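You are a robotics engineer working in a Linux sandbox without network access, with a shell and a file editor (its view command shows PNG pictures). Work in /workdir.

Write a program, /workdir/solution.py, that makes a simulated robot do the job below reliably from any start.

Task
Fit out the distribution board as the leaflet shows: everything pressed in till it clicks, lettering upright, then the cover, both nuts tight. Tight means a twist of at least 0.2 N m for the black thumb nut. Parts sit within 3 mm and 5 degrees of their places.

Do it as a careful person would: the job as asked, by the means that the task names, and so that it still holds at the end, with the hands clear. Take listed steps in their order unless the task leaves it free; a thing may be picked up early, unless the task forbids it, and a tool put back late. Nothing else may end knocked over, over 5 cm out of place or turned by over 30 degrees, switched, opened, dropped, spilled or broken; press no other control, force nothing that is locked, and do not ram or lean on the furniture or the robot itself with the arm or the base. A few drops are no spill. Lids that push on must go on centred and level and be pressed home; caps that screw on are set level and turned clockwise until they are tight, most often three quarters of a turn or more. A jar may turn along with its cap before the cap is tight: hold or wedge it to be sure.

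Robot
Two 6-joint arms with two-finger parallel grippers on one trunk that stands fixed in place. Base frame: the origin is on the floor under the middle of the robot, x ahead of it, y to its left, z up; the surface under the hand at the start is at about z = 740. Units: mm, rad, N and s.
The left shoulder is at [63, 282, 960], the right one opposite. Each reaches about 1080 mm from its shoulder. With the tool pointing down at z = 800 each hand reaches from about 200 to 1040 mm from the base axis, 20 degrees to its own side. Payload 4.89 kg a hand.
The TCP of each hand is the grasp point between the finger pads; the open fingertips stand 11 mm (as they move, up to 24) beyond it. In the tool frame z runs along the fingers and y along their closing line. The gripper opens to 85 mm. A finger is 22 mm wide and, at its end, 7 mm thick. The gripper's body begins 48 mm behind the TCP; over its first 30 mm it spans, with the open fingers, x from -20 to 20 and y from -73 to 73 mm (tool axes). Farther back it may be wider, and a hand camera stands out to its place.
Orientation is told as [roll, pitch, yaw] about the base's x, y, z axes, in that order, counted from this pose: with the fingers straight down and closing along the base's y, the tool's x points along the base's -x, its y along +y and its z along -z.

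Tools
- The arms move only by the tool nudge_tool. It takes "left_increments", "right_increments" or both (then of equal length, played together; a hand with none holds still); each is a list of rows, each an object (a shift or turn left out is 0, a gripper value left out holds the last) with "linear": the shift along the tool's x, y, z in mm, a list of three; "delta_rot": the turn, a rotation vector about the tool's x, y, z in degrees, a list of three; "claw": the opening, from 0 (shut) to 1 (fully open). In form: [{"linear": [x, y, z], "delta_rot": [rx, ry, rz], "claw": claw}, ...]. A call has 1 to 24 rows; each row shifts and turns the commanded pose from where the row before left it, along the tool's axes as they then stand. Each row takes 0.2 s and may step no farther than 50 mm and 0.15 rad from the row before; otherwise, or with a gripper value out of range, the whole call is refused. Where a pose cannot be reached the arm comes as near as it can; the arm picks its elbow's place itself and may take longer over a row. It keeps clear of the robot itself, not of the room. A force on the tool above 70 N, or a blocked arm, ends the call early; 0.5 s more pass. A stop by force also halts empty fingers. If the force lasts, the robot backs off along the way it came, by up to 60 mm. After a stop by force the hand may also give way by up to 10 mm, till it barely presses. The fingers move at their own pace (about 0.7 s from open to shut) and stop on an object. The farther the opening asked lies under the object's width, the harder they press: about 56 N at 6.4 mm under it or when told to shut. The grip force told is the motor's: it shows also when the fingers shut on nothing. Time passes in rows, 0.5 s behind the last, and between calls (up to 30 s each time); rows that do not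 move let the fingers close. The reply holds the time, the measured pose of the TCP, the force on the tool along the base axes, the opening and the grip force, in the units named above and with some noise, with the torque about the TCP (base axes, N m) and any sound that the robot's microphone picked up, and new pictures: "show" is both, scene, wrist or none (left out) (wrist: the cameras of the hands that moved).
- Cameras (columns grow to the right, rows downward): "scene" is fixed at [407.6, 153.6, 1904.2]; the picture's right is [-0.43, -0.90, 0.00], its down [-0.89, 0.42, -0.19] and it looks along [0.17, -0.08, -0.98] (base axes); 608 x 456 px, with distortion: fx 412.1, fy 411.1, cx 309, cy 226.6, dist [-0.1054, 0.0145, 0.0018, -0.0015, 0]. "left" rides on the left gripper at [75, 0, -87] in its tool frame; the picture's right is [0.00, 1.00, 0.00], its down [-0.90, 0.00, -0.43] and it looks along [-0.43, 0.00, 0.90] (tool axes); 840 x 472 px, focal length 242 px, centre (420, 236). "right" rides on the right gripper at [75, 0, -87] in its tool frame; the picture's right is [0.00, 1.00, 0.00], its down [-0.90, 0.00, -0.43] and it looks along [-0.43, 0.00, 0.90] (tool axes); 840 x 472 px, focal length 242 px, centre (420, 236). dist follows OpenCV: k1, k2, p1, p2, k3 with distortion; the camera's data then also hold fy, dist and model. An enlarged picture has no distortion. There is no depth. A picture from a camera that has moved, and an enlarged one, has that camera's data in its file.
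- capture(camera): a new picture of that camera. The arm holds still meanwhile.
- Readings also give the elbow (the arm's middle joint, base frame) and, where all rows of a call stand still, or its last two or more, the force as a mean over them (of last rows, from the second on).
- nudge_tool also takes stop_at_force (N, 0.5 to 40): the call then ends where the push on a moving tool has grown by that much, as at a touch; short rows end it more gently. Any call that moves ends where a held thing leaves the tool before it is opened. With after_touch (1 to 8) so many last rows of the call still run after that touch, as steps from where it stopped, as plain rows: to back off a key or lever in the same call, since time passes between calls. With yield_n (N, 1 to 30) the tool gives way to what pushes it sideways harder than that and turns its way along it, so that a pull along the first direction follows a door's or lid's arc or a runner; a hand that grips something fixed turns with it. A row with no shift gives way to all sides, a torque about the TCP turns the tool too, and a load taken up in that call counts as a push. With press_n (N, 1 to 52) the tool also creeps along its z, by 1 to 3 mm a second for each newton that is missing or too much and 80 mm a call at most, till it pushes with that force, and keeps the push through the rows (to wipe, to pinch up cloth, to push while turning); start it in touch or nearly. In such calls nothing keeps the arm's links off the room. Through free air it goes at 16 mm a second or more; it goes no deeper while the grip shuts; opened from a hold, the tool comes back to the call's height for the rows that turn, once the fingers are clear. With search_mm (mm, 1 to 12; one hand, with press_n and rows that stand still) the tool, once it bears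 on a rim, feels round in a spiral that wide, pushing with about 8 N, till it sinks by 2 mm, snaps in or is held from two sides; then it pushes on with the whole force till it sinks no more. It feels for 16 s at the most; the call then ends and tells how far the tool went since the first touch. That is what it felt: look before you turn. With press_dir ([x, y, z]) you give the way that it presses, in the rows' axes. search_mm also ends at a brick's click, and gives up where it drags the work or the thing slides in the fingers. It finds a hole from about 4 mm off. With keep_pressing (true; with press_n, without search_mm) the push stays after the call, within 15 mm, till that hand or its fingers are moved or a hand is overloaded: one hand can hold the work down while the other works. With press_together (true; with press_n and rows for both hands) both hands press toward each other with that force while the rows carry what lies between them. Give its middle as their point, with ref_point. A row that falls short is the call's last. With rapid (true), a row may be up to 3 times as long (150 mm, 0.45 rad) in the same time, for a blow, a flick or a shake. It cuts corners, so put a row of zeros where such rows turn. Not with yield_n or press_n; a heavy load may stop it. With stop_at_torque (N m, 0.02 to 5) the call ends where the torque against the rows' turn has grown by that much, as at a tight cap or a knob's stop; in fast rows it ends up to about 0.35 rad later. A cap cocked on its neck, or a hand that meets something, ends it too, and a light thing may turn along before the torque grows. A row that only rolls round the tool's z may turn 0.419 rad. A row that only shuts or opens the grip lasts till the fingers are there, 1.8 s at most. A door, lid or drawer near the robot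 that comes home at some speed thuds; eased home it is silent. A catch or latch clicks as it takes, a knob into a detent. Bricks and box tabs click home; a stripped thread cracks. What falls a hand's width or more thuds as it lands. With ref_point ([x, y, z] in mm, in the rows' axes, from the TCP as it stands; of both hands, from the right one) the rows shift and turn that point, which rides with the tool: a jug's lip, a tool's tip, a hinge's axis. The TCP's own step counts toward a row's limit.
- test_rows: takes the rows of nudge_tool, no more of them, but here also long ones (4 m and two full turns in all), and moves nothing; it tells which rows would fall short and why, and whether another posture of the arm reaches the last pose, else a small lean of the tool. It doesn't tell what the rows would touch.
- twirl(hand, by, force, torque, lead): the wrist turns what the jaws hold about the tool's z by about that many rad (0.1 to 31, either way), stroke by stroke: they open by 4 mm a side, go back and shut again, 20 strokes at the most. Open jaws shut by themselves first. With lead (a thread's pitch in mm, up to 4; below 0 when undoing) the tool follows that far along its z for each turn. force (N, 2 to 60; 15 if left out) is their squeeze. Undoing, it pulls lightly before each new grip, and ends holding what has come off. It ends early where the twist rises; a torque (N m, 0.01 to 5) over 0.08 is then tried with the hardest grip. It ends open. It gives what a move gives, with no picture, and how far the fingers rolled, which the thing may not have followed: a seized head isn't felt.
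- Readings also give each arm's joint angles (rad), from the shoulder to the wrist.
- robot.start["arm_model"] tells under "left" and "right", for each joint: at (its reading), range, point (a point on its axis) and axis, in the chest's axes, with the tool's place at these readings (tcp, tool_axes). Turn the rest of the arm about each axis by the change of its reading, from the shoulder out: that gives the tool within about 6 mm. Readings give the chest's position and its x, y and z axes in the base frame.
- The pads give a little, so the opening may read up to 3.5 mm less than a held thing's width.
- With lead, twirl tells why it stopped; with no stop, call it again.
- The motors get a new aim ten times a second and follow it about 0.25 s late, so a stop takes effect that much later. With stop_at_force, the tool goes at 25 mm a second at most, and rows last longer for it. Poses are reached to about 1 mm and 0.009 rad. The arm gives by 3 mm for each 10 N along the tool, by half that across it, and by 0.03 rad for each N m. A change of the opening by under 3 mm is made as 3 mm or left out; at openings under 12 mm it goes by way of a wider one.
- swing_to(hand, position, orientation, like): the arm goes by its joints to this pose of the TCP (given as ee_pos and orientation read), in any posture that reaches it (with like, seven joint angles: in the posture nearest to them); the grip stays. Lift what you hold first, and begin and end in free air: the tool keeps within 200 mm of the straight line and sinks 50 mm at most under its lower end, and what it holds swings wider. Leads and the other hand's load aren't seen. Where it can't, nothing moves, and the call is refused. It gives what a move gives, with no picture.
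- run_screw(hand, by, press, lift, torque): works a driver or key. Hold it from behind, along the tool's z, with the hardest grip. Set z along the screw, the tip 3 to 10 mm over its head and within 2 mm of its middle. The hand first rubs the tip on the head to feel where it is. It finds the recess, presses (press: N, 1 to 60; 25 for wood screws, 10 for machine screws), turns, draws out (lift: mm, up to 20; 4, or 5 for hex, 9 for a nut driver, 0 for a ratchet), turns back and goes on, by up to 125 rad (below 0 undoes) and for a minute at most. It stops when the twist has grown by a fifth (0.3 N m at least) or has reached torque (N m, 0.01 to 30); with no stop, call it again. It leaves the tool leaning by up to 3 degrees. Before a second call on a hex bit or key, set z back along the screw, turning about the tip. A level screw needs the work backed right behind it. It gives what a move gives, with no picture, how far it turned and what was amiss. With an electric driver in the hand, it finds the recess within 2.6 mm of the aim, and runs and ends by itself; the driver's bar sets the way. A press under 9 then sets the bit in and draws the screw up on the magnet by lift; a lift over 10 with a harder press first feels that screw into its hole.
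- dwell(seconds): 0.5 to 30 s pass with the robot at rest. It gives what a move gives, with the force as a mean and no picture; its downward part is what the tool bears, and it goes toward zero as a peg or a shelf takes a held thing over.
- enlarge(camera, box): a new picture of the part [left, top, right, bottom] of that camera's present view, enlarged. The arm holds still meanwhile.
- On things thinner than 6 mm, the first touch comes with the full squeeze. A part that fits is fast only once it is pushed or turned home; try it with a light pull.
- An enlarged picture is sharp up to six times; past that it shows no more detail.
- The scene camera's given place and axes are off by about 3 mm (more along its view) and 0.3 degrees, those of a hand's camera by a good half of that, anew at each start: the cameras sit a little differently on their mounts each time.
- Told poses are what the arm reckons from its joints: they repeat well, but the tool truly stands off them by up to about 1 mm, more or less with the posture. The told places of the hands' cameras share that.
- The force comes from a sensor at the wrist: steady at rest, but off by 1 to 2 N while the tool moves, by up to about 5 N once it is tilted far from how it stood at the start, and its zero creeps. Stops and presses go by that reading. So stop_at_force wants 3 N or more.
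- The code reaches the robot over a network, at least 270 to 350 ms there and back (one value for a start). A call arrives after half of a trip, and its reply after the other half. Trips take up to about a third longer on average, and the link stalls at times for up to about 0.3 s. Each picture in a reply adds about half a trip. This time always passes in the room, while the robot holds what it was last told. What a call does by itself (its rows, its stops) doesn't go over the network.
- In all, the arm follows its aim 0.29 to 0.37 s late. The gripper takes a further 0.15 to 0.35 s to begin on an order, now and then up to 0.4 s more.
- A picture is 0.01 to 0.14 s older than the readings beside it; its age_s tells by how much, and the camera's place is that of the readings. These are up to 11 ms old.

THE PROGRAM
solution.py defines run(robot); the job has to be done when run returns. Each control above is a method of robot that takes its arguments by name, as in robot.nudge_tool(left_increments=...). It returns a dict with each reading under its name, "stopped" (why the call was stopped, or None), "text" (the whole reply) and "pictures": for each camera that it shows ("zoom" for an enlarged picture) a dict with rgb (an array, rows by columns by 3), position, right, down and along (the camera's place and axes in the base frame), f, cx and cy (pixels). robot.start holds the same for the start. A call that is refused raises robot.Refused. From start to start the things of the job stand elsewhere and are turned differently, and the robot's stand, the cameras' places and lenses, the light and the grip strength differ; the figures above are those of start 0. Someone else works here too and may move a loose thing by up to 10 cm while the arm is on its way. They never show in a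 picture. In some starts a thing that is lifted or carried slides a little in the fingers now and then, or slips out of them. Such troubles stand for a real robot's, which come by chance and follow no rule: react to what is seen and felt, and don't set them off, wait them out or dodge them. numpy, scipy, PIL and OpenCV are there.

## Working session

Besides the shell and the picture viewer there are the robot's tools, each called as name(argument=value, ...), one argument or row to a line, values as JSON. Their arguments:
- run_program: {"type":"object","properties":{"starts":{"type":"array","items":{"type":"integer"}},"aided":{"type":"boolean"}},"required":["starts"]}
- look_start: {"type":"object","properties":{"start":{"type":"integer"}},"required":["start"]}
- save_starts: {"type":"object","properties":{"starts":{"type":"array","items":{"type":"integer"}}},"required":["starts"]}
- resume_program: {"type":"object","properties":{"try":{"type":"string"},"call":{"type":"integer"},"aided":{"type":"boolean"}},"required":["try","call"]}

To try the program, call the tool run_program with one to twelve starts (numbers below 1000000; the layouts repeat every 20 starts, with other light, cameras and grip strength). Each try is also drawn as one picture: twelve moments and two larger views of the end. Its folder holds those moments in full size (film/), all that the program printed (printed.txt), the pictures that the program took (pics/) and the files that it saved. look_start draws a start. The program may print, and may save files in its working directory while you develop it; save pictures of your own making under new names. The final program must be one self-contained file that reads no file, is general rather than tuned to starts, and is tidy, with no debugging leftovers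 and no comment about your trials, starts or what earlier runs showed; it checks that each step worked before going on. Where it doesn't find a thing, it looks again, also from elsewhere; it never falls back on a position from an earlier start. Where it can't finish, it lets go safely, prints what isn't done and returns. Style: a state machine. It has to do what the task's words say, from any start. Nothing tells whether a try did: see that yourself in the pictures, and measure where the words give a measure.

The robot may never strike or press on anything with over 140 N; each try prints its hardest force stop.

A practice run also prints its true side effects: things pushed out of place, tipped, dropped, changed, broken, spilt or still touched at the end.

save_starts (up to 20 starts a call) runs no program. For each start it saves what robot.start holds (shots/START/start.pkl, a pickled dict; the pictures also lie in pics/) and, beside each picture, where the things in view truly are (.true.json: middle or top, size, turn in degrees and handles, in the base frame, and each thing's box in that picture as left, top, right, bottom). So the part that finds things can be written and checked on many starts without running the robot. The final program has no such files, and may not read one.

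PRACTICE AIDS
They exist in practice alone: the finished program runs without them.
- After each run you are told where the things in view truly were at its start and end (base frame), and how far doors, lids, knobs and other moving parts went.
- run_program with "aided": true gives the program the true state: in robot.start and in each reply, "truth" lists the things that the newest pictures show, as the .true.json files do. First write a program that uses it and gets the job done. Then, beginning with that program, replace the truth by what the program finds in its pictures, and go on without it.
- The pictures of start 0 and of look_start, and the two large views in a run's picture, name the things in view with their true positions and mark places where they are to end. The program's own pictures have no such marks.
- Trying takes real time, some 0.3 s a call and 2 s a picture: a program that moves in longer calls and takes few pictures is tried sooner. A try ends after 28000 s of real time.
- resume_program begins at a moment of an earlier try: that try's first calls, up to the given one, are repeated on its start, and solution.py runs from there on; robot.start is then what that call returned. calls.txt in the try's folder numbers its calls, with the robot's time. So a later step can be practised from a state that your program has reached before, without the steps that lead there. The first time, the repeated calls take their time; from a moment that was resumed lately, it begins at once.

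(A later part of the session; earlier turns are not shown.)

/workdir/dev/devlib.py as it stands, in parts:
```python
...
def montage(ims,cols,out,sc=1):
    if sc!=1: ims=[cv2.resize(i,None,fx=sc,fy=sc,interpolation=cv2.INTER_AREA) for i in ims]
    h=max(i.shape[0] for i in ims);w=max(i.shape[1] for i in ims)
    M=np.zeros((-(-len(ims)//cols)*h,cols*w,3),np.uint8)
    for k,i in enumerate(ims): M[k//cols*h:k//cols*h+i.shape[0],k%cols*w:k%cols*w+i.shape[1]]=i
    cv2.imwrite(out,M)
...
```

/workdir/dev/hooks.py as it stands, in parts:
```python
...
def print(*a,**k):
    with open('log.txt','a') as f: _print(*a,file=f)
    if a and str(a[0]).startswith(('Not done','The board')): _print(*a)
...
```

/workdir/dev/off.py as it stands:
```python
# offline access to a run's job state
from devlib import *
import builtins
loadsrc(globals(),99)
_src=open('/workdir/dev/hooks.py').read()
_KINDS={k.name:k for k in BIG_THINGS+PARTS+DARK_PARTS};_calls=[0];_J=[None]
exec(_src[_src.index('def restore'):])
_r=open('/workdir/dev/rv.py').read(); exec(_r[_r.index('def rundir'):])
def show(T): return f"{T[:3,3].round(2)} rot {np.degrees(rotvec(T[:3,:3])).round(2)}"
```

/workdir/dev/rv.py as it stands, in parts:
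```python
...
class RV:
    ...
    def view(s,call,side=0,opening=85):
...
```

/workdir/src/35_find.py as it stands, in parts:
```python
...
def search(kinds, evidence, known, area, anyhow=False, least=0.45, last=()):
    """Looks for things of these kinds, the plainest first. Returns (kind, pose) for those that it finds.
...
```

run_program(
  starts=[42,46,47,48,51,52,53,54,64,70,55,57],
)

```text
start 42: the program ran to its end; ended at 1700 s after 803 calls; force stops 0; side effects: none; picture: runs/015_start42/film.png
truly, at the start (base frame, mm): board cover middle [580.0, -331.0, 773.0], turned -61.0 degrees; neutral bar middle [725.0, 194.0, 748.0], turned -66.0 degrees; earth bar middle [711.0, 490.0, 748.0], turned 110.0 degrees; main switch middle [870.0, 399.0, 758.0], turned 4.0 degrees; surge base middle [685.0, 405.0, 749.0], turned -95.0 degrees; surge cartridge middle [476.0, 470.0, 749.0], turned -128.0 degrees; earth leakage trip middle [721.0, 314.0, 758.0], turned 73.0 degrees; green breaker middle [568.0, 295.0, 777.0], turned -100.0 degrees; red breaker middle [635.0, 201.0, 777.0], turned -80.0 degrees; blue breaker middle [568.0, 380.0, 777.0], turned -115.0 degrees; yellow breaker middle [510.0, 210.0, 777.0], turned -65.0 degrees; comb busbar middle [765.0, -462.0, 750.0], turned 69.0 degrees; black thumb nut middle [823.0, -161.0, 748.0], turned -10.0 degrees; black thumb nut middle [785.0, 31.0, 748.0], turned 117.0 degrees; parts box middle [970.0, 490.0, 765.0], turned -86.0 degrees; board leaflet middle [924.0, 92.0, 873.0], turned -90.0 degrees
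truly, at the end (base frame, mm): board cover middle [493.0, -366.0, 773.0], turned -60.0 degrees; neutral bar middle [723.0, 55.0, 766.0], turned 90.0 degrees; earth bar middle [723.0, -35.0, 766.0], turned 90.0 degrees; main switch middle [655.0, 73.0, 791.0], turned -90.0 degrees; surge base middle [655.0, 46.0, 777.0], turned -90.0 degrees; surge cartridge middle [655.0, 46.0, 799.0], turned -90.0 degrees; earth leakage trip middle [655.0, 19.0, 791.0], turned -90.0 degrees; green breaker middle [655.0, -8.0, 791.0], turned -90.0 degrees; red breaker middle [655.0, -26.0, 791.0], turned -90.0 degrees; blue breaker middle [655.0, -44.0, 791.0], turned -90.0 degrees; yellow breaker middle [655.0, -62.0, 791.0], turned -90.0 degrees; comb busbar middle [596.0, -31.0, 769.0], turned -86.0 degrees; black thumb nut middle [823.0, -161.0, 748.0], turned -10.0 degrees; black thumb nut middle [785.0, 31.0, 748.0], turned 117.0 degrees; grey clamp middle [515.0, 780.0, 750.0], turned 0.0 degrees; clear shroud middle [375.0, 780.0, 752.0], turned -90.0 degrees
Not done, because the comb busbar could not be fitted. Still to fit: comb busbar, cover, thumb nut, thumb nut.

start 46: the program ran to its end; ended at 2310 s after 920 calls; force stops 0; side effects: db nut1 on the floor; picture: runs/015_start46/film.png
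truly, at the start (base frame, mm): board cover middle [416.0, -359.0, 773.0], turned 170.0 degrees; neutral bar middle [873.0, 234.0, 748.0], turned 41.0 degrees; earth bar middle [685.0, 175.0, 748.0], turned 116.0 degrees; main switch middle [814.0, 333.0, 758.0], turned -170.0 degrees; surge base middle [375.0, 356.0, 749.0], turned -54.0 degrees; surge cartridge middle [719.0, 352.0, 749.0], turned -83.0 degrees; earth leakage trip middle [743.0, -42.0, 777.0], turned -6.0 degrees; green breaker middle [500.0, 253.0, 777.0], turned -67.0 degrees; red breaker middle [546.0, 154.0, 777.0], turned -78.0 degrees; blue breaker middle [630.0, 353.0, 777.0], turned -110.0 degrees; yellow breaker middle [535.0, 205.0, 777.0], turned -90.0 degrees; comb busbar middle [754.0, -507.0, 750.0], turned 75.0 degrees; black thumb nut middle [436.0, -123.0, 748.0], turned 68.0 degrees; black thumb nut middle [725.0, -266.0, 748.0], turned -87.0 degrees; board leaflet middle [879.0, -40.0, 873.0], turned -90.0 degrees; parts box middle [920.0, 440.0, 765.0], turned -86.0 degrees
truly, at the end (base frame, mm): board cover middle [605.0, -39.0, 801.0], turned -90.0 degrees; neutral bar middle [673.0, 5.0, 766.0], turned 90.0 degrees; earth bar middle [673.0, -85.0, 766.0], turned 90.0 degrees; main switch middle [605.0, 23.0, 791.0], turned -90.0 degrees; surge cartridge middle [605.0, -4.0, 799.0], turned -90.0 degrees; earth leakage trip middle [605.0, -31.0, 791.0], turned -90.0 degrees; green breaker middle [605.0, -58.0, 791.0], turned -90.0 degrees; red breaker middle [605.0, -76.0, 791.0], turned -90.0 degrees; blue breaker middle [605.0, -94.0, 791.0], turned -90.0 degrees; yellow breaker middle [605.0, -112.0, 791.0], turned -90.0 degrees; comb busbar middle [562.0, -76.0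, 800.0], turned -90.0 degrees; black thumb nut middle [192.0, -526.0, 13.0], turned -57.0 degrees; black thumb nut middle [539.0, 57.0, 823.0], turned -57.0 degrees; grey clamp middle [465.0, 730.0, 750.0], turned 0.0 degrees; grey clamp middle [527.0, 730.0, 750.0], turned 0.0 degrees; clear shroud middle [325.0, 730.0, 752.0], turned -90.0 degrees
Not done, because the thumb nut could not be fitted. Still to fit: thumb nut.

start 47: the program ran to its end; ended at 1853 s after 776 calls; force stops 0; side effects: none; picture: runs/015_start47/film.png
truly, at the start (base frame, mm): board cover middle [554.0, -461.0, 773.0], turned -21.0 degrees; neutral bar middle [738.0, 169.0, 748.0], turned -50.0 degrees; earth bar middle [697.0, 324.0, 748.0], turned -127.0 degrees; main switch middle [877.0, 216.0, 758.0], turned 135.0 degrees; surge base middle [435.0, 392.0, 749.0], turned 131.0 degrees; surge cartridge middle [520.0, 300.0, 749.0], turned 110.0 degrees; earth leakage trip middle [739.0, -93.0, 777.0], turned -175.0 degrees; green breaker middle [436.0, 85.0, 777.0], turned -81.0 degrees; red breaker middle [625.0, 103.0, 777.0], turned -83.0 degrees; blue breaker middle [405.0, 235.0, 777.0], turned -74.0 degrees; yellow breaker middle [458.0, 171.0, 777.0], turned -101.0 degrees; comb busbar middle [844.0, -456.0, 750.0], turned -137.0 degrees; black thumb nut middle [423.0, -54.0, 748.0], turned 147.0 degrees; black thumb nut middle [753.0, -434.0, 748.0], turned -121.0 degrees; board leaflet middle [876.0, -92.0, 873.0], turned -90.0 degrees; parts box middle [920.0, 390.0, 765.0], turned -86.0 degrees
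truly, at the end (base frame, mm): board cover middle [605.0, -90.0, 801.0], turned -90.0 degrees; neutral bar middle [673.0, -44.0, 765.0], turned -90.0 degrees; earth bar middle [673.0, -135.0, 766.0], turned 90.0 degrees; main switch middle [605.0, -27.0, 791.0], turned -90.0 degrees; surge base middle [605.0, -54.0, 777.0], turned -90.0 degrees; surge cartridge middle [605.0, -54.0, 799.0], turned -90.0 degrees; earth leakage trip middle [605.0, -81.0, 791.0], turned -90.0 degrees; green breaker middle [605.0, -108.0, 791.0], turned -90.0 degrees; red breaker middle [605.0, -126.0, 791.0], turned -90.0 degrees; blue breaker middle [605.0, -144.0, 791.0], turned -90.0 degrees; yellow breaker middle [605.0, -162.0, 791.0], turned -90.0 degrees; comb busbar middle [562.0, -126.0, 800.0], turned -90.0 degrees; black thumb nut middle [539.0, 7.0, 823.0], turned 125.0 degrees; black thumb nut middle [539.0, -187.0, 823.0], turned -130.0 degrees; grey clamp middle [465.0, 680.0, 750.0], turned 0.0 degrees; grey clamp middle [527.0, 680.0, 750.0], turned 0.0 degrees
The board is fitted out.

start 48: the program ran to its end; ended at 2017 s after 865 calls; force stops 0; side effects: db nut2 on the floor; picture: runs/015_start48/film.png
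truly, at the start (base frame, mm): board cover middle [591.0, -299.0, 773.0], turned 33.0 degrees; neutral bar middle [806.0, 363.0, 748.0], turned -31.0 degrees; earth bar middle [712.0, 380.0, 748.0], turned 176.0 degrees; main switch middle [702.0, 247.0, 758.0], turned 54.0 degrees; surge base middle [429.0, 48.0, 749.0], turned 161.0 degrees; surge cartridge middle [602.0, 301.0, 749.0], turned 19.0 degrees; earth leakage trip middle [648.0, 486.0, 758.0], turned -137.0 degrees; green breaker middle [514.0, 303.0, 777.0], turned -92.0 degrees; red breaker middle [531.0, 200.0, 777.0], turned -86.0 degrees; blue breaker middle [474.0, 357.0, 777.0], turned -108.0 degrees; yellow breaker middle [499.0, 254.0, 777.0], turned -107.0 degrees; comb busbar middle [835.0, -348.0, 750.0], turned 68.0 degrees; black thumb nut middle [751.0, -44.0, 748.0], turned 64.0 degrees; black thumb nut middle [779.0, -233.0, 748.0], turned 87.0 degrees; board leaflet middle [879.0, 10.0, 873.0], turned -90.0 degrees; parts box middle [920.0, 490.0, 765.0], turned -86.0 degrees
truly, at the end (base frame, mm): board cover middle [604.0, 10.0, 801.0], turned -90.0 degrees; neutral bar middle [673.0, 55.0, 766.0], turned -90.0 degrees; earth bar middle [673.0, -35.0, 766.0], turned -90.0 degrees; main switch middle [605.0, 73.0, 791.0], turned -90.0 degrees; surge base middle [605.0, 46.0, 777.0], turned -90.0 degrees; surge cartridge middle [605.0, 46.0, 799.0], turned -90.0 degrees; earth leakage trip middle [605.0, 19.0, 791.0], turned -90.0 degrees; green breaker middle [605.0, -8.0, 791.0], turned -90.0 degrees; red breaker middle [605.0, -26.0, 791.0], turned -90.0 degrees; blue breaker middle [605.0, -44.0, 791.0], turned -90.0 degrees; yellow breaker middle [605.0, -62.0, 791.0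], turned -90.0 degrees; comb busbar middle [562.0, -26.0, 800.0], turned -91.0 degrees; black thumb nut middle [539.0, 107.0, 823.0], turned 93.0 degrees; black thumb nut middle [1113.0, -3459.0, 13.0], turned -80.0 degrees; grey clamp middle [465.0, 780.0, 750.0], turned 0.0 degrees; grey clamp middle [527.0, 780.0, 750.0], turned 0.0 degrees
Not done, because the thumb nut was not found. Still to fit: thumb nut.

start 51: the program ran to its end; ended at 1792 s after 734 calls; force stops 0; side effects: none; picture: runs/015_start51/film.png
truly, at the start (base frame, mm): board cover middle [569.0, -395.0, 773.0], turned -161.0 degrees; neutral bar middle [977.0, 329.0, 748.0], turned 162.0 degrees; earth bar middle [755.0, 270.0, 748.0], turned 111.0 degrees; main switch middle [747.0, 170.0, 777.0], turned -113.0 degrees; surge base middle [481.0, 254.0, 749.0], turned -142.0 degrees; surge cartridge middle [838.0, 280.0, 749.0], turned -67.0 degrees; earth leakage trip middle [701.0, 408.0, 758.0], turned 149.0 degrees; green breaker middle [602.0, 262.0, 777.0], turned -78.0 degrees; red breaker middle [593.0, 147.0, 777.0], turned -110.0 degrees; blue breaker middle [669.0, 309.0, 777.0], turned -91.0 degrees; yellow breaker middle [602.0, 201.0, 777.0], turned -92.0 degrees; comb busbar middle [774.0, -408.0, 750.0], turned 151.0 degrees; black thumb nut middle [822.0, -270.0, 748.0], turned 46.0 degrees; black thumb nut middle [529.0, -202.0, 748.0], turned 116.0 degrees
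truly, at the end (base frame, mm): board cover middle [705.0, -39.0, 801.0], turned -90.0 degrees; neutral bar middle [773.0, 5.0, 766.0], turned -90.0 degrees; earth bar middle [773.0, -85.0, 766.0], turned -90.0 degrees; main switch middle [705.0, 23.0, 791.0], turned -90.0 degrees; surge base middle [705.0, -4.0, 776.0], turned -90.0 degrees; surge cartridge middle [705.0, -4.0, 798.0], turned -90.0 degrees; earth leakage trip middle [705.0, -31.0, 791.0], turned -90.0 degrees; green breaker middle [705.0, -58.0, 791.0], turned -90.0 degrees; red breaker middle [705.0, -76.0, 791.0], turned -90.0 degrees; blue breaker middle [705.0, -94.0, 791.0], turned -90.0 degrees; yellow breaker middle [705.0, -112.0, 791.0], turned -90.0 degrees; comb busbar middle [662.0, -76.0, 800.0], turned -90.0 degrees; black thumb nut middle [639.0, -137.0, 823.0], turned 22.0 degrees; black thumb nut middle [639.0, 57.0, 823.0], turned 122.0 degrees; clear shroud middle [425.0, 730.0, 752.0], turned -90.0 degrees; grey clamp middle [565.0, 730.0, 750.0], turned 0.0 degrees
The board is fitted out.

start 52: the program ran to its end; ended at 1766 s after 857 calls; force stops 0; side effects: none; picture: runs/015_start52/film.png
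truly, at the start (base frame, mm): board cover middle [467.0, -355.0, 773.0], turned 139.0 degrees; neutral bar middle [395.0, 240.0, 748.0], turned 98.0 degrees; earth bar middle [806.0, 292.0, 748.0], turned 137.0 degrees; main switch middle [669.0, 226.0, 758.0], turned 38.0 degrees; surge base middle [718.0, 448.0, 749.0], turned -68.0 degrees; surge cartridge middle [687.0, 364.0, 749.0], turned 29.0 degrees; earth leakage trip middle [927.0, 360.0, 758.0], turned -4.0 degrees; green breaker middle [476.0, 182.0, 777.0], turned -91.0 degrees; red breaker middle [575.0, 185.0, 777.0], turned -80.0 degrees; blue breaker middle [589.0, 356.0, 777.0], turned -61.0 degrees; yellow breaker middle [492.0, 240.0, 777.0], turned -99.0 degrees; comb busbar middle [731.0, -234.0, 750.0], turned -84.0 degrees; black thumb nut middle [433.0, -86.0, 748.0], turned -18.0 degrees; black thumb nut middle [907.0, -288.0, 748.0], turned 61.0 degrees
truly, at the end (base frame, mm): board cover middle [467.0, -355.0, 773.0], turned 139.0 degrees; neutral bar middle [723.0, 55.0, 766.0], turned 90.0 degrees; earth bar middle [723.0, -35.0, 766.0], turned -90.0 degrees; main switch middle [655.0, 73.0, 791.0], turned -90.0 degrees; surge base middle [655.0, 46.0, 777.0], turned -90.0 degrees; surge cartridge middle [655.0, 46.0, 799.0], turned -90.0 degrees; earth leakage trip middle [655.0, 19.0, 791.0], turned -90.0 degrees; green breaker middle [655.0, -8.0, 791.0], turned -90.0 degrees; red breaker middle [655.0, -26.0, 791.0], turned -90.0 degrees; blue breaker middle [655.0, -44.0, 791.0], turned -90.0 degrees; yellow breaker middle [655.0, -62.0, 791.0], turned -90.0 degrees; comb busbar middle [592.0, -22.0, 762.0], turned -95.0 degrees; black thumb nut middle [433.0, -86.0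, 748.0], turned -18.0 degrees; black thumb nut middle [907.0, -288.0, 748.0], turned 61.0 degrees; grey clamp middle [515.0, 780.0, 750.0], turned 0.0 degrees; clear shroud middle [375.0, 780.0, 752.0], turned -90.0 degrees
Not done, because the fingers cannot get at the comb busbar. Still to fit: comb busbar, cover, thumb nut, thumb nut.

start 53: the program ran to its end; ended at 1750 s after 713 calls; force stops 0; side effects: none; picture: runs/015_start53/film.png
truly, at the start (base frame, mm): board cover middle [469.0, -358.0, 773.0], turned -148.0 degrees; neutral bar middle [902.0, 238.0, 748.0], turned 87.0 degrees; earth bar middle [750.0, 80.0, 748.0], turned 75.0 degrees; main switch middle [708.0, 440.0, 758.0], turned -18.0 degrees; surge base middle [515.0, 430.0, 749.0], turned 168.0 degrees; surge cartridge middle [681.0, 142.0, 749.0], turned -124.0 degrees; earth leakage trip middle [697.0, 254.0, 758.0], turned -31.0 degrees; green breaker middle [451.0, 268.0, 777.0], turned -70.0 degrees; red breaker middle [440.0, 136.0, 777.0], turned -109.0 degrees; blue breaker middle [485.0, 330.0, 777.0], turned -89.0 degrees; yellow breaker middle [564.0, 199.0, 777.0], turned -69.0 degrees; comb busbar middle [670.0, -391.0, 750.0], turned 110.0 degrees; black thumb nut middle [850.0, -464.0, 748.0], turned 105.0 degrees; black thumb nut middle [695.0, -259.0, 748.0], turned -146.0 degrees; board leaflet middle [879.0, -40.0, 873.0], turned -90.0 degrees
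truly, at the end (base frame, mm): board cover middle [606.0, -39.0, 801.0], turned -90.0 degrees; neutral bar middle [673.0, 5.0, 766.0], turned -90.0 degrees; earth bar middle [673.0, -85.0, 766.0], turned -90.0 degrees; main switch middle [605.0, 23.0, 791.0], turned -90.0 degrees; surge base middle [605.0, -4.0, 777.0], turned -90.0 degrees; surge cartridge middle [605.0, -5.0, 799.0], turned -90.0 degrees; earth leakage trip middle [605.0, -31.0, 791.0], turned -90.0 degrees; green breaker middle [605.0, -58.0, 791.0], turned -90.0 degrees; red breaker middle [605.0, -76.0, 791.0], turned -90.0 degrees; blue breaker middle [605.0, -94.0, 791.0], turned -90.0 degrees; yellow breaker middle [605.0, -112.0, 791.0], turned -90.0 degrees; comb busbar middle [562.0, -76.0, 800.0], turned -90.0 degrees; black thumb nut middle [539.0, -137.0, 823.0], turned -49.0 degrees; black thumb nut middle [539.0, 57.0, 823.0], turned -116.0 degrees; grey clamp middle [465.0, 730.0, 750.0], turned 0.0 degrees; grey clamp middle [527.0, 730.0, 750.0], turned 0.0 degrees
The board is fitted out.

start 54: the program ran to its end; ended at 1855 s after 776 calls; force stops 0; side effects: none; picture: runs/015_start54/film.png
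truly, at the start (base frame, mm): board cover middle [580.0, -337.0, 773.0], turned -109.0 degrees; neutral bar middle [786.0, 458.0, 748.0], turned -66.0 degrees; earth bar middle [1025.0, 282.0, 748.0], turned 105.0 degrees; main switch middle [859.0, 217.0, 758.0], turned 68.0 degrees; surge base middle [641.0, 412.0, 749.0], turned -12.0 degrees; surge cartridge middle [887.0, 455.0, 749.0], turned -25.0 degrees; earth leakage trip middle [873.0, 334.0, 758.0], turned -58.0 degrees; green breaker middle [564.0, 309.0, 777.0], turned -56.0 degrees; red breaker middle [644.0, 192.0, 777.0], turned -110.0 degrees; blue breaker middle [753.0, 316.0, 777.0], turned -106.0 degrees; yellow breaker middle [697.0, 249.0, 777.0], turned -84.0 degrees; comb busbar middle [918.0, -296.0, 750.0], turned -32.0 degrees; black thumb nut middle [886.0, -76.0, 748.0], turned 168.0 degrees; black thumb nut middle [874.0, -177.0, 748.0], turned -163.0 degrees
truly, at the end (base frame, mm): board cover middle [755.0, 10.0, 801.0], turned -90.0 degrees; neutral bar middle [823.0, 55.0, 766.0], turned -90.0 degrees; earth bar middle [823.0, -35.0, 766.0], turned 90.0 degrees; main switch middle [755.0, 73.0, 791.0], turned -90.0 degrees; surge base middle [755.0, 46.0, 777.0], turned -90.0 degrees; surge cartridge middle [755.0, 46.0, 799.0], turned -90.0 degrees; earth leakage trip middle [755.0, 19.0, 791.0], turned -90.0 degrees; green breaker middle [755.0, -8.0, 791.0], turned -90.0 degrees; red breaker middle [755.0, -26.0, 791.0], turned -90.0 degrees; blue breaker middle [755.0, -44.0, 791.0], turned -90.0 degrees; yellow breaker middle [755.0, -62.0, 791.0], turned -90.0 degrees; comb busbar middle [712.0, -26.0, 800.0], turned -90.0 degrees; black thumb nut middle [689.0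, 107.0, 823.0], turned -178.0 degrees; black thumb nut middle [689.0, -87.0, 823.0], turned -128.0 degrees; clear shroud middle [475.0, 780.0, 752.0], turned -90.0 degrees
The board is fitted out.

start 64: the program ran to its end; ended at 1944 s after 784 calls; force stops 0; side effects: none; picture: runs/015_start64/film.png
truly, at the start (base frame, mm): board cover middle [679.0, -338.0, 773.0], turned -170.0 degrees; neutral bar middle [788.0, 117.0, 748.0], turned -89.0 degrees; earth bar middle [526.0, 107.0, 748.0], turned -67.0 degrees; main switch middle [713.0, 346.0, 758.0], turned -82.0 degrees; surge base middle [860.0, 334.0, 749.0], turned 90.0 degrees; surge cartridge middle [889.0, 226.0, 749.0], turned -164.0 degrees; earth leakage trip middle [716.0, 155.0, 758.0], turned 108.0 degrees; green breaker middle [693.0, 216.0, 777.0], turned -87.0 degrees; red breaker middle [616.0, 111.0, 777.0], turned -82.0 degrees; blue breaker middle [597.0, 294.0, 777.0], turned -92.0 degrees; yellow breaker middle [635.0, 155.0, 777.0], turned -90.0 degrees; comb busbar middle [841.0, -512.0, 750.0], turned 150.0 degrees; black thumb nut middle [907.0, -402.0, 748.0], turned -89.0 degrees; black thumb nut middle [833.0, -123.0, 748.0], turned -3.0 degrees
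truly, at the end (base frame, mm): board cover middle [705.0, -89.0, 801.0], turned -90.0 degrees; neutral bar middle [773.0, -45.0, 766.0], turned -90.0 degrees; earth bar middle [773.0, -135.0, 766.0], turned -90.0 degrees; main switch middle [705.0, -27.0, 791.0], turned -90.0 degrees; surge base middle [705.0, -54.0, 777.0], turned -90.0 degrees; surge cartridge middle [705.0, -55.0, 799.0], turned -90.0 degrees; earth leakage trip middle [705.0, -81.0, 791.0], turned -90.0 degrees; green breaker middle [705.0, -108.0, 791.0], turned -90.0 degrees; red breaker middle [705.0, -126.0, 791.0], turned -90.0 degrees; blue breaker middle [705.0, -144.0, 791.0], turned -90.0 degrees; yellow breaker middle [705.0, -162.0, 791.0], turned -90.0 degrees; comb busbar middle [662.0, -126.0, 800.0], turned -90.0 degrees; black thumb nut middle [639.0, -187.0, 823.0], turned -97.0 degrees; black thumb nut middle [639.0, 7.0, 823.0], turned 1.0 degrees; clear shroud middle [425.0, 680.0, 752.0], turned -90.0 degrees; grey clamp middle [565.0, 680.0, 750.0], turned 0.0 degrees
The board is fitted out.

start 70: the program ran to its end; ended at 1184 s after 541 calls; force stops 0; side effects: none; picture: runs/015_start70/film.png
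truly, at the start (base frame, mm): board cover middle [621.0, -375.0, 773.0], turned 32.0 degrees; neutral bar middle [730.0, 316.0, 748.0], turned -113.0 degrees; earth bar middle [621.0, 302.0, 748.0], turned -64.0 degrees; main switch middle [846.0, 69.0, 777.0], turned -177.0 degrees; surge base middle [493.0, 385.0, 749.0], turned -1.0 degrees; surge cartridge middle [827.0, 310.0, 749.0], turned -107.0 degrees; earth leakage trip middle [729.0, 465.0, 758.0], turned -67.0 degrees; green breaker middle [518.0, 151.0, 777.0], turned -91.0 degrees; red breaker middle [517.0, 65.0, 777.0], turned -64.0 degrees; blue breaker middle [761.0, 223.0, 777.0], turned -68.0 degrees; yellow breaker middle [651.0, 139.0, 777.0], turned -79.0 degrees; comb busbar middle [813.0, -430.0, 750.0], turned 80.0 degrees; black thumb nut middle [829.0, -279.0, 748.0], turned -87.0 degrees; black thumb nut middle [894.0, -372.0, 748.0], turned -155.0 degrees
truly, at the end (base frame, mm): board cover middle [621.0, -375.0, 773.0], turned 32.0 degrees; neutral bar middle [773.0, 5.0, 766.0], turned 90.0 degrees; earth bar middle [773.0, -85.0, 766.0], turned -90.0 degrees; main switch middle [705.0, 23.0, 791.0], turned -90.0 degrees; surge base middle [705.0, -4.0, 777.0], turned -90.0 degrees; surge cartridge middle [705.0, -4.0, 799.0], turned -90.0 degrees; earth leakage trip middle [705.0, -31.0, 791.0], turned -90.0 degrees; green breaker middle [705.0, -58.0, 791.0], turned -90.0 degrees; red breaker middle [705.0, -76.0, 791.0], turned -90.0 degrees; blue breaker middle [705.0, -94.0, 791.0], turned -90.0 degrees; yellow breaker middle [705.0, -112.0, 791.0], turned -90.0 degrees; comb busbar middle [640.0, -100.0, 770.0], turned -63.0 degrees; black thumb nut middle [829.0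, -279.0, 748.0], turned -87.0 degrees; black thumb nut middle [894.0, -372.0, 748.0], turned -155.0 degrees; clear shroud middle [425.0, 730.0, 752.0], turned -90.0 degrees; grey clamp middle [565.0, 730.0, 750.0], turned 0.0 degrees
Not done, because the fingers cannot get at the comb busbar. Still to fit: comb busbar, cover, thumb nut, thumb nut.

start 55: the program ran to its end; ended at 2227 s after 913 calls; force stops 0; side effects: none; picture: runs/015_start55/film.png
truly, at the start (base frame, mm): board cover middle [546.0, -314.0, 773.0], turned -141.0 degrees; neutral bar middle [764.0, 345.0, 748.0], turned -67.0 degrees; earth bar middle [917.0, 309.0, 748.0], turned 49.0 degrees; main switch middle [460.0, 32.0, 758.0], turned -15.0 degrees; surge base middle [551.0, 456.0, 749.0], turned 109.0 degrees; surge cartridge middle [753.0, 228.0, 749.0], turned -142.0 degrees; earth leakage trip middle [711.0, 492.0, 758.0], turned -60.0 degrees; green breaker middle [485.0, 290.0, 777.0], turned -74.0 degrees; red breaker middle [497.0, 198.0, 777.0], turned -83.0 degrees; blue breaker middle [642.0, 335.0, 777.0], turned -122.0 degrees; yellow breaker middle [644.0, 255.0, 777.0], turned -123.0 degrees; comb busbar middle [818.0, -300.0, 750.0], turned -170.0 degrees; black thumb nut middle [865.0, -369.0, 748.0], turned -113.0 degrees; black thumb nut middle [755.0, -140.0, 748.0], turned 98.0 degrees; board leaflet middle [921.0, 9.0, 873.0], turned -88.0 degrees
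truly, at the end (base frame, mm): board cover middle [655.0, 10.0, 801.0], turned -90.0 degrees; neutral bar middle [723.0, 55.0, 766.0], turned -90.0 degrees; earth bar middle [723.0, -35.0, 766.0], turned -90.0 degrees; main switch middle [655.0, 73.0, 791.0], turned -90.0 degrees; surge base middle [655.0, 46.0, 777.0], turned -90.0 degrees; surge cartridge middle [655.0, 46.0, 799.0], turned -90.0 degrees; earth leakage trip middle [655.0, 19.0, 791.0], turned -90.0 degrees; green breaker middle [655.0, -8.0, 791.0], turned -90.0 degrees; red breaker middle [655.0, -26.0, 791.0], turned -90.0 degrees; blue breaker middle [655.0, -44.0, 791.0], turned -90.0 degrees; yellow breaker middle [655.0, -62.0, 791.0], turned -90.0 degrees; comb busbar middle [612.0, -26.0, 800.0], turned -89.0 degrees; black thumb nut middle [589.0, -87.0, 823.0], turned -96.0 degrees; black thumb nut middle [589.0, 107.0, 823.0], turned -145.0 degrees; grey clamp middle [515.0, 780.0, 750.0], turned 0.0 degrees; clear shroud middle [375.0, 780.0, 752.0], turned -90.0 degrees
The board is fitted out.

start 57: the program ran to its end; ended at 1842 s after 898 calls; force stops 0; side effects: none; picture: runs/015_start57/film.png
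truly, at the start (base frame, mm): board cover middle [649.0, -386.0, 773.0], turned 46.0 degrees; neutral bar middle [791.0, 215.0, 748.0], turned 20.0 degrees; earth bar middle [872.0, 410.0, 748.0], turned -180.0 degrees; main switch middle [881.0, 181.0, 758.0], turned 59.0 degrees; surge base middle [601.0, 240.0, 749.0], turned 98.0 degrees; surge cartridge middle [676.0, 470.0, 749.0], turned 5.0 degrees; earth leakage trip middle [1009.0, 353.0, 758.0], turned -45.0 degrees; green breaker middle [809.0, 294.0, 777.0], turned -58.0 degrees; red breaker middle [578.0, 100.0, 777.0], turned -90.0 degrees; blue breaker middle [619.0, 322.0, 777.0], turned -93.0 degrees; yellow breaker middle [690.0, 182.0, 777.0], turned -92.0 degrees; comb busbar middle [893.0, -454.0, 750.0], turned -2.0 degrees; black thumb nut middle [730.0, -187.0, 748.0], turned 50.0 degrees; black thumb nut middle [894.0, -204.0, 748.0], turned 72.0 degrees
truly, at the end (base frame, mm): board cover middle [649.0, -386.0, 773.0], turned 46.0 degrees; neutral bar middle [823.0, 55.0, 766.0], turned 90.0 degrees; earth bar middle [823.0, -35.0, 766.0], turned 90.0 degrees; main switch middle [755.0, 73.0, 791.0], turned -90.0 degrees; surge base middle [755.0, 46.0, 777.0], turned -90.0 degrees; surge cartridge middle [755.0, 46.0, 799.0], turned -90.0 degrees; earth leakage trip middle [755.0, 19.0, 791.0], turned -90.0 degrees; green breaker middle [755.0, -8.0, 791.0], turned -90.0 degrees; red breaker middle [755.0, -26.0, 791.0], turned -90.0 degrees; blue breaker middle [755.0, -44.0, 791.0], turned -90.0 degrees; yellow breaker middle [755.0, -62.0, 791.0], turned -90.0 degrees; comb busbar middle [698.0, -33.0, 769.0], turned -95.0 degrees; black thumb nut middle [730.0, -187.0,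 748.0], turned 50.0 degrees; black thumb nut middle [894.0, -204.0, 748.0], turned 72.0 degrees; clear shroud middle [475.0, 780.0, 752.0], turned -90.0 degrees
Not done, because the comb busbar was not found. Still to fit: comb busbar, cover, thumb nut, thumb nut.
```

```bash
cd /workdir/dev; python3 sum.py 015 | cut -c1-420; grep -h testdrop ../runs/015_*/log.txt | grep -E "busbar|nut"
```

```text
015_start42 t=1696 real=2118 Not done, because the comb busbar could not be fitted. Still to fit: comb busbar, cover, thumb nut, thumb nut. 
      surge base: iagdag TESTDROP@196  DROP@198  ASIDE@199 da SEEK@211 iagbnp*v 
      yellow breaker: ag TESTDROP@548  DROP@550  SEEK@552 agdagdagbnp*v 
      comb busbar: ag TESTDROP@648  DROP@650  SEEK@652 Sva SEEK@685 SvSva SEEK@736 SvSva SEEK@790 aF
015_start46 t=2306 real=2708 Not done, because the thumb nut could not be fitted. Still to fit: thumb nut. 
      earth bar: ag <Blocked:grasp> BACK@101  SEEK@103 agdagdagbnp*v 
      surge base: iagdagdag TESTDROP@238  DROP@240  SEEK@242 iagbnp*v 
      green breaker: ag TESTDROP@438 (thud) DROP@440  SEEK@442 agbnp*v 
      yellow breaker: ag TESTDROP@563  DROP@565  SEEK@567 agbnp*v 
      comb busbar: ag TESTDROP@606  DROP@608  SEEK@610 agbnp*v 
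      cover: ag TESTDROP@663  DROP@665  SEEK@667 agbnpv 
      thumb nut: ag TESTDROP@713 (thud) DROP@715  SEEK@717 agbntsvSvSvSva <NoWay:approach/travel> BACK@824  SEEK@824 SvSva SEEK@877 a SEEK@891 a SEEK@905 aF
015_start47 t=1848 real=2163 The board is fitted out. 
      earth bar: agd <Dropped:set_down/travel> DROP@101  SEEK@103 agdagbnp*v 
      main switch: agd <Dropped:set_down/travel> DROP@222  SEEK@224 agdagbnp*v 
      blue breaker: ag <Dropped:grasp/go> DROP@444  SEEK@446 agbnp*v 
      yellow breaker: ag <Dropped:grasp/go> DROP@496  SEEK@498 agdagbnp*v 
      thumb nut: agb(thud) <Dropped:bring/travel> DROP@635  SEEK@637 agb(thud) <Dropped:bring/travel> DROP@659  SEEK@661 agdagdagbntsvagbntsvF
015_start48 t=1994 real=2387 Not done, because the thumb nut was not found. Still to fit: thumb nut. 
      surge base: iagdag TESTDROP@156  DROP@158  SEEK@160 iagbnp*v 
      surge cartridge: i SEEK@247 iagdagdagbnp*v 
      comb busbar: ag DROP@524  SEEK@526 agdagdagbnp*v 
      cover: ag TESTDROP@620  DROP@622  SEEK@624 agbnpv 
      thumb nut: agbntsvag <Blocked:grasp> BACK@705  SEEK@706 agdag TESTDROP@750 (thud)(thud) DROP@752  SEEK@754 SvSvSvSvSvF
015_start51 t=1786 real=2158 The board is fitted out. 
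      neutral bar: aagdagdagbnp*v 
      main switch: ag TESTDROP@214  DROP@216  SEEK@218 agbnp*v 
      surge cartridge: iaagdagbnp*v 
      earth leakage trip: agdagdag TESTDROP@362  DROP@364  SEEK@366 agbnp*v 
      red breaker: ag TESTDROP@455  DROP@457  SEEK@459 agdagbnp*v 
      thumb nut: ag TESTDROP@668  DROP@670  SEEK@672 agbntsvagbntsvF
015_start52 t=1745 real=2125 Not done, because the fingers cannot get at the comb busbar. Still to fit: comb busbar, cover, thumb nut, thum 
      earth bar: agd <Dropped:set_down/travel> DROP@112  SEEK@114 agdagdagbnp*v 
      surge base: iagdag <Dropped:grasp/go> DROP@221  SEEK@223 iagdagbnp*v 
      main switch: agdag TESTDROP@321  DROP@323  SEEK@325 agdagbnp*v 
      surge cartridge: iagd <Dropped:set_down/go> DROP@404  SEEK@406 iag TESTDROP@428  DROP@430  SEEK@432 iagbnp*v 
      earth leakage trip: ag <Dropped:grasp/go> DROP@482  SEEK@484 agdagdagbnp*v 
      comb busbar: ag TESTDROP@742  DROP@744  SEEK@746 Sva SEEK@781 SvSva SEEK@830 SvF
015_start53 t=1744 real=2065 The board is fitted out. 
      earth bar: ag <Blocked:grasp> BACK@109  SEEK@111 agdagdag TESTDROP@172  DROP@174  SEEK@176 agbnp*v 
      surge base: iagdag TESTDROP@250  DROP@252  SEEK@254 iagbnp*v 
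      main switch: aagdagbnp*v 
      thumb nut: agbntsvagbntsvF
015_start54 t=1850 real=2121 The board is fitted out. 
      surge base: iaagdag TESTDROP@199  DROP@201  SEEK@203 iagdagbnp*v 
      red breaker: ag TESTDROP@498  DROP@500  SEEK@502 agdagbnp*v 
      cover: ag TESTDROP@679  DROP@681  SEEK@683 agbnpv 
      thumb nut: agbntsvagbntsvF
015_start55 t=2221 real=2463 The board is fitted out. 
      earth bar: agdagdag <Blocked:grasp> BACK@158  SEEK@159 agbnp*v 
      surge base: iagdag TESTDROP@232  DROP@234  SEEK@236 iagbnp*v 
      main switch: agdag TESTDROP@302  DROP@304  SEEK@306 agbnp*v 
      earth leakage trip: agdag TESTDROP@426  DROP@428  SEEK@430 agbnp*v 
      green breaker: ag TESTDROP@483 (thud) DROP@485  SEEK@487 agbnp*v 
      red breaker: ag TESTDROP@543  DROP@545  SEEK@547 aagdagbnp*v 
      blue breaker: ag TESTDROP@627  DROP@629  SEEK@631 agbnp*v 
      yellow breaker: ag TESTDROP@685  DROP@687  SEEK@689 agdagbnp*v 
      cover: ag TESTDROP@807  DROP@809  SEEK@811 agbnpv 
      thumb nut: agbntsvagbntsvF
015_start57 t=1825 real=2137 Not done, because the comb busbar was not found. Still to fit: comb busbar, cover, thumb nut, thumb nut. 
      earth bar: ag <Blocked:grasp> BACK@98  SEEK@99 agdagdagbnp*v 
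      surge base: iagdag TESTDROP@212  DROP@214  SEEK@216 iagb <Dropped:bring/travel> DROP@235  SEEK@237 iagbn <Dropped:insert/feel> DROP@260  SEEK@262 iagbnp*v 
      surge cartridge: i SEEK@376 iagdagbnp*v 
      earth leakage trip: agdagda SEEK@479 agbnp*v 
      blue breaker: ag TESTDROP@594  DROP@596  SEEK@598 agdagbnp*v 
      yellow breaker: ag <Dropped:grasp/go> DROP@665  SEEK@667 agdagd <Dropped:set_down/travel> DROP@706  SEEK@708 agdagbnp*v 
      comb busbar: ag TESTDROP@778  DROP@780  SEEK@782 SvSvSvSvSvF
015_start64 t=1939 real=2247 The board is fitted out. 
      surge base: iagdag TESTDROP@192  DROP@194  SEEK@196 iagbnp*v 
      comb busbar: ag TESTDROP@583  DROP@585  SEEK@587 a SEEK@598 agd SEEK@622 agbnpvP*v 
      cover: ag TESTDROP@688  DROP@690  SEEK@692 agbnpv 
      thumb nut: agbntsvagbntsvF
015_start70 t=1158 real=1591 Not done, because the fingers cannot get at the comb busbar. Still to fit: comb busbar, cover, thumb nut, thum 
      comb busbar: ag TESTDROP@468  DROP@470  SEEK@472 a SEEK@483 Sv SEEK@511 SvF
== testdrop [comb busbar] t=0 call=648 real=0 back 19 at [ 54.56 -26.49 122.15] rot [-0.   -0.12  0.13]
== testdrop [comb busbar] t=0 call=606 real=0 back 63 at [ 91.79  -4.95 122.41] rot [-0.17  0.01 -0.27]
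== testdrop [thumb nut] t=0 call=713 real=0 back 0 at [-96.73 -66.77 110.5 ] rot [  0.26   0.31 120.38]
== testdrop [thumb nut] t=0 call=750 real=0 back 0 at [ 96.4  -66.53 110.87] rot [ -0.31  -0.09 -59.83]
== testdrop [thumb nut] t=0 call=668 real=0 back 0 at [-96.58 -65.8  111.19] rot [ -0.28  -0.17 119.74]
== testdrop [comb busbar] t=0 call=742 real=0 back 0 at [ 36.59 -33.25  98.25] rot [-0.13  0.01 -0.02]
== testdrop [comb busbar] t=0 call=778 real=0 back 0 at [ 36.84 -33.92  98.62] rot [ 0.33 -0.27 -0.33]
== testdrop [comb busbar] t=0 call=583 real=0 back 17 at [ 50.56 -24.82 121.67] rot [ 0.02  0.14 -0.33]
== testdrop [comb busbar] t=0 call=468 real=0 back 28 at [ 61.55 -21.59 122.09] rot [-0.05 -0.23 -0.13]
```

```bash
cd /workdir/dev; cat > drops.py <<'E'
import glob,re,sys,collections,pickle,os
import numpy as np
C=collections.Counter();n=0;lifts=0;withd=0
for d in sorted(sum((glob.glob(f'/workdir/runs/{p}_*') for p in sys.argv[1:]),[])):
    if not os.path.exists(d+'/log.txt'): continue
    L=open(d+'/log.txt').read().split('\n');n+=1;k=0;tg=0;li=0
    for i,l in enumerate(L):
        m=re.match(r'== (\w+) \[(.*)\] t=(\d+) call=(\d+)',l)
        if m:
            st,nm,t,c=m.groups()
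            if st=='grasp': li+=1
        if l.startswith('!! EXC Dropped') and 'testdrop' not in ''.join(L[i-3:i]):
            prev=[x for x in L[i-2:i] if x.startswith('   >')]
            p=re.search(r'\[([^\]]*)\]',prev[-1]).group(1) if prev else ''
            print(os.path.basename(d),nm,st,re.findall(r"'(\w+):",l)[1],c,p,'thud' if 'thud' in ''.join(prev) else '');k+=1;C[st]+=1
    lifts+=li;withd+=k>0
print(n,'tries',withd,'with drops',lifts,'lifts',C)
E
python3 drops.py 010 011 013 014 015
```

```text
011_start12 earth leakage trip grasp go 351 785.1 412.5 828.6 
011_start9 thumb nut grasp go 680  639.2 -136.9  877.1 
013_start14 neutral bar grasp go 43 494.9 459.6 822.8 
013_start16 surge cartridge set_down travel 305 630.  406.6 810.1 
013_start16 red breaker bring travel 460 556.3 138.1 912.  
013_start16 red breaker set_down travel 503 553.8 370.9 848.5 
013_start17 earth bar set_down travel 130 529.  483.3 821.6 
013_start24 surge cartridge set_down travel 267 653.5 379.4 809.1 
013_start24 thumb nut bring travel 635  720.  -254.1  864.8 
013_start25 earth leakage trip set_down travel 345 540.7 456.8 810.1 
013_start25 earth leakage trip bring travel 386 696.1   0.4 939.5 thud
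013_start25 earth leakage trip set_down travel 414 535.6 442.1 849.1 
013_start25 earth leakage trip grasp go 426 481.1 450.7 868.5 
013_start30 main switch bring travel 213 798.3  54.5 882.1 
014_start26 earth bar grasp go 122 504.2 480.9 824.1 
014_start26 surge base grasp go 218 443.1 400.1 788.6 
014_start27 neutral bar grasp go 28 736.3 168.8 828.2 
014_start27 main switch bring travel 334 709.8 281.5 921.6 thud
014_start31 surge base bring travel 180 493.7 393.5 901.8 thud
014_start31 earth leakage trip grasp go 380 679.  401.2 831.4 
014_start33 neutral bar set_down travel 36 792.1 293.1 821.8 
014_start34 main switch set_down travel 233 545.6 487.2 846.  
014_start44 surge base set_down travel 229 544.  408.4 861.7 
014_start44 surge base bring travel 252 704.7 -53.7 810.4 
015_start47 earth bar set_down travel 100 679.5 342.6 804.3 
015_start47 main switch set_down travel 221 790.2 259.1 838.2 
015_start47 blue breaker grasp go 434 405.2 232.6 867.7 
015_start47 yellow breaker grasp go 486 457.1 169.8 867.4 
015_start47 thumb nut bring travel 633 509.5  -7.3 879.9 thud
015_start47 thumb nut bring travel 657 536.6   7.  880.4 thud
015_start52 earth bar set_down travel 111 539.3 483.9 822.8 
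015_start52 surge base grasp go 211 504.8 478.8 832.  
015_start52 surge cartridge set_down go 399 562.7 484.7 806.2 
015_start52 earth leakage trip grasp go 472 942.9 376.9 829.  
015_start57 surge base bring travel 234 755.4  46.8 811.1 
015_start57 surge base insert feel 258 755.3  47.1 801.4 
015_start57 yellow breaker grasp go 655 690.1 179.2 868.  
015_start57 yellow breaker set_down travel 705 593.5 298.2 832.4 
47 tries 17 with drops 1003 lifts Counter({'set_down': 14, 'grasp': 13, 'bring': 10, 'insert': 1})
```

```bash
cd /workdir/dev; export OMP_NUM_THREADS=1 OPENBLAS_NUM_THREADS=1; cat > t.py <<'E'
exec(open('off.py').read())
ims=[]
for run,c0 in (('015_start42',652),('015_start52',746),('015_start57',782),('015_start70',472)):
    rv=RV(run)
    for k in [c for c in rv.calls if c>c0][:2]:
        v=rv.view(k); ims.append(v.rgb[:,:,::-1])
montage(ims,2,'../pics/t.jpg',0.9)
E
python3 t.py
```

```text
(no output)
```

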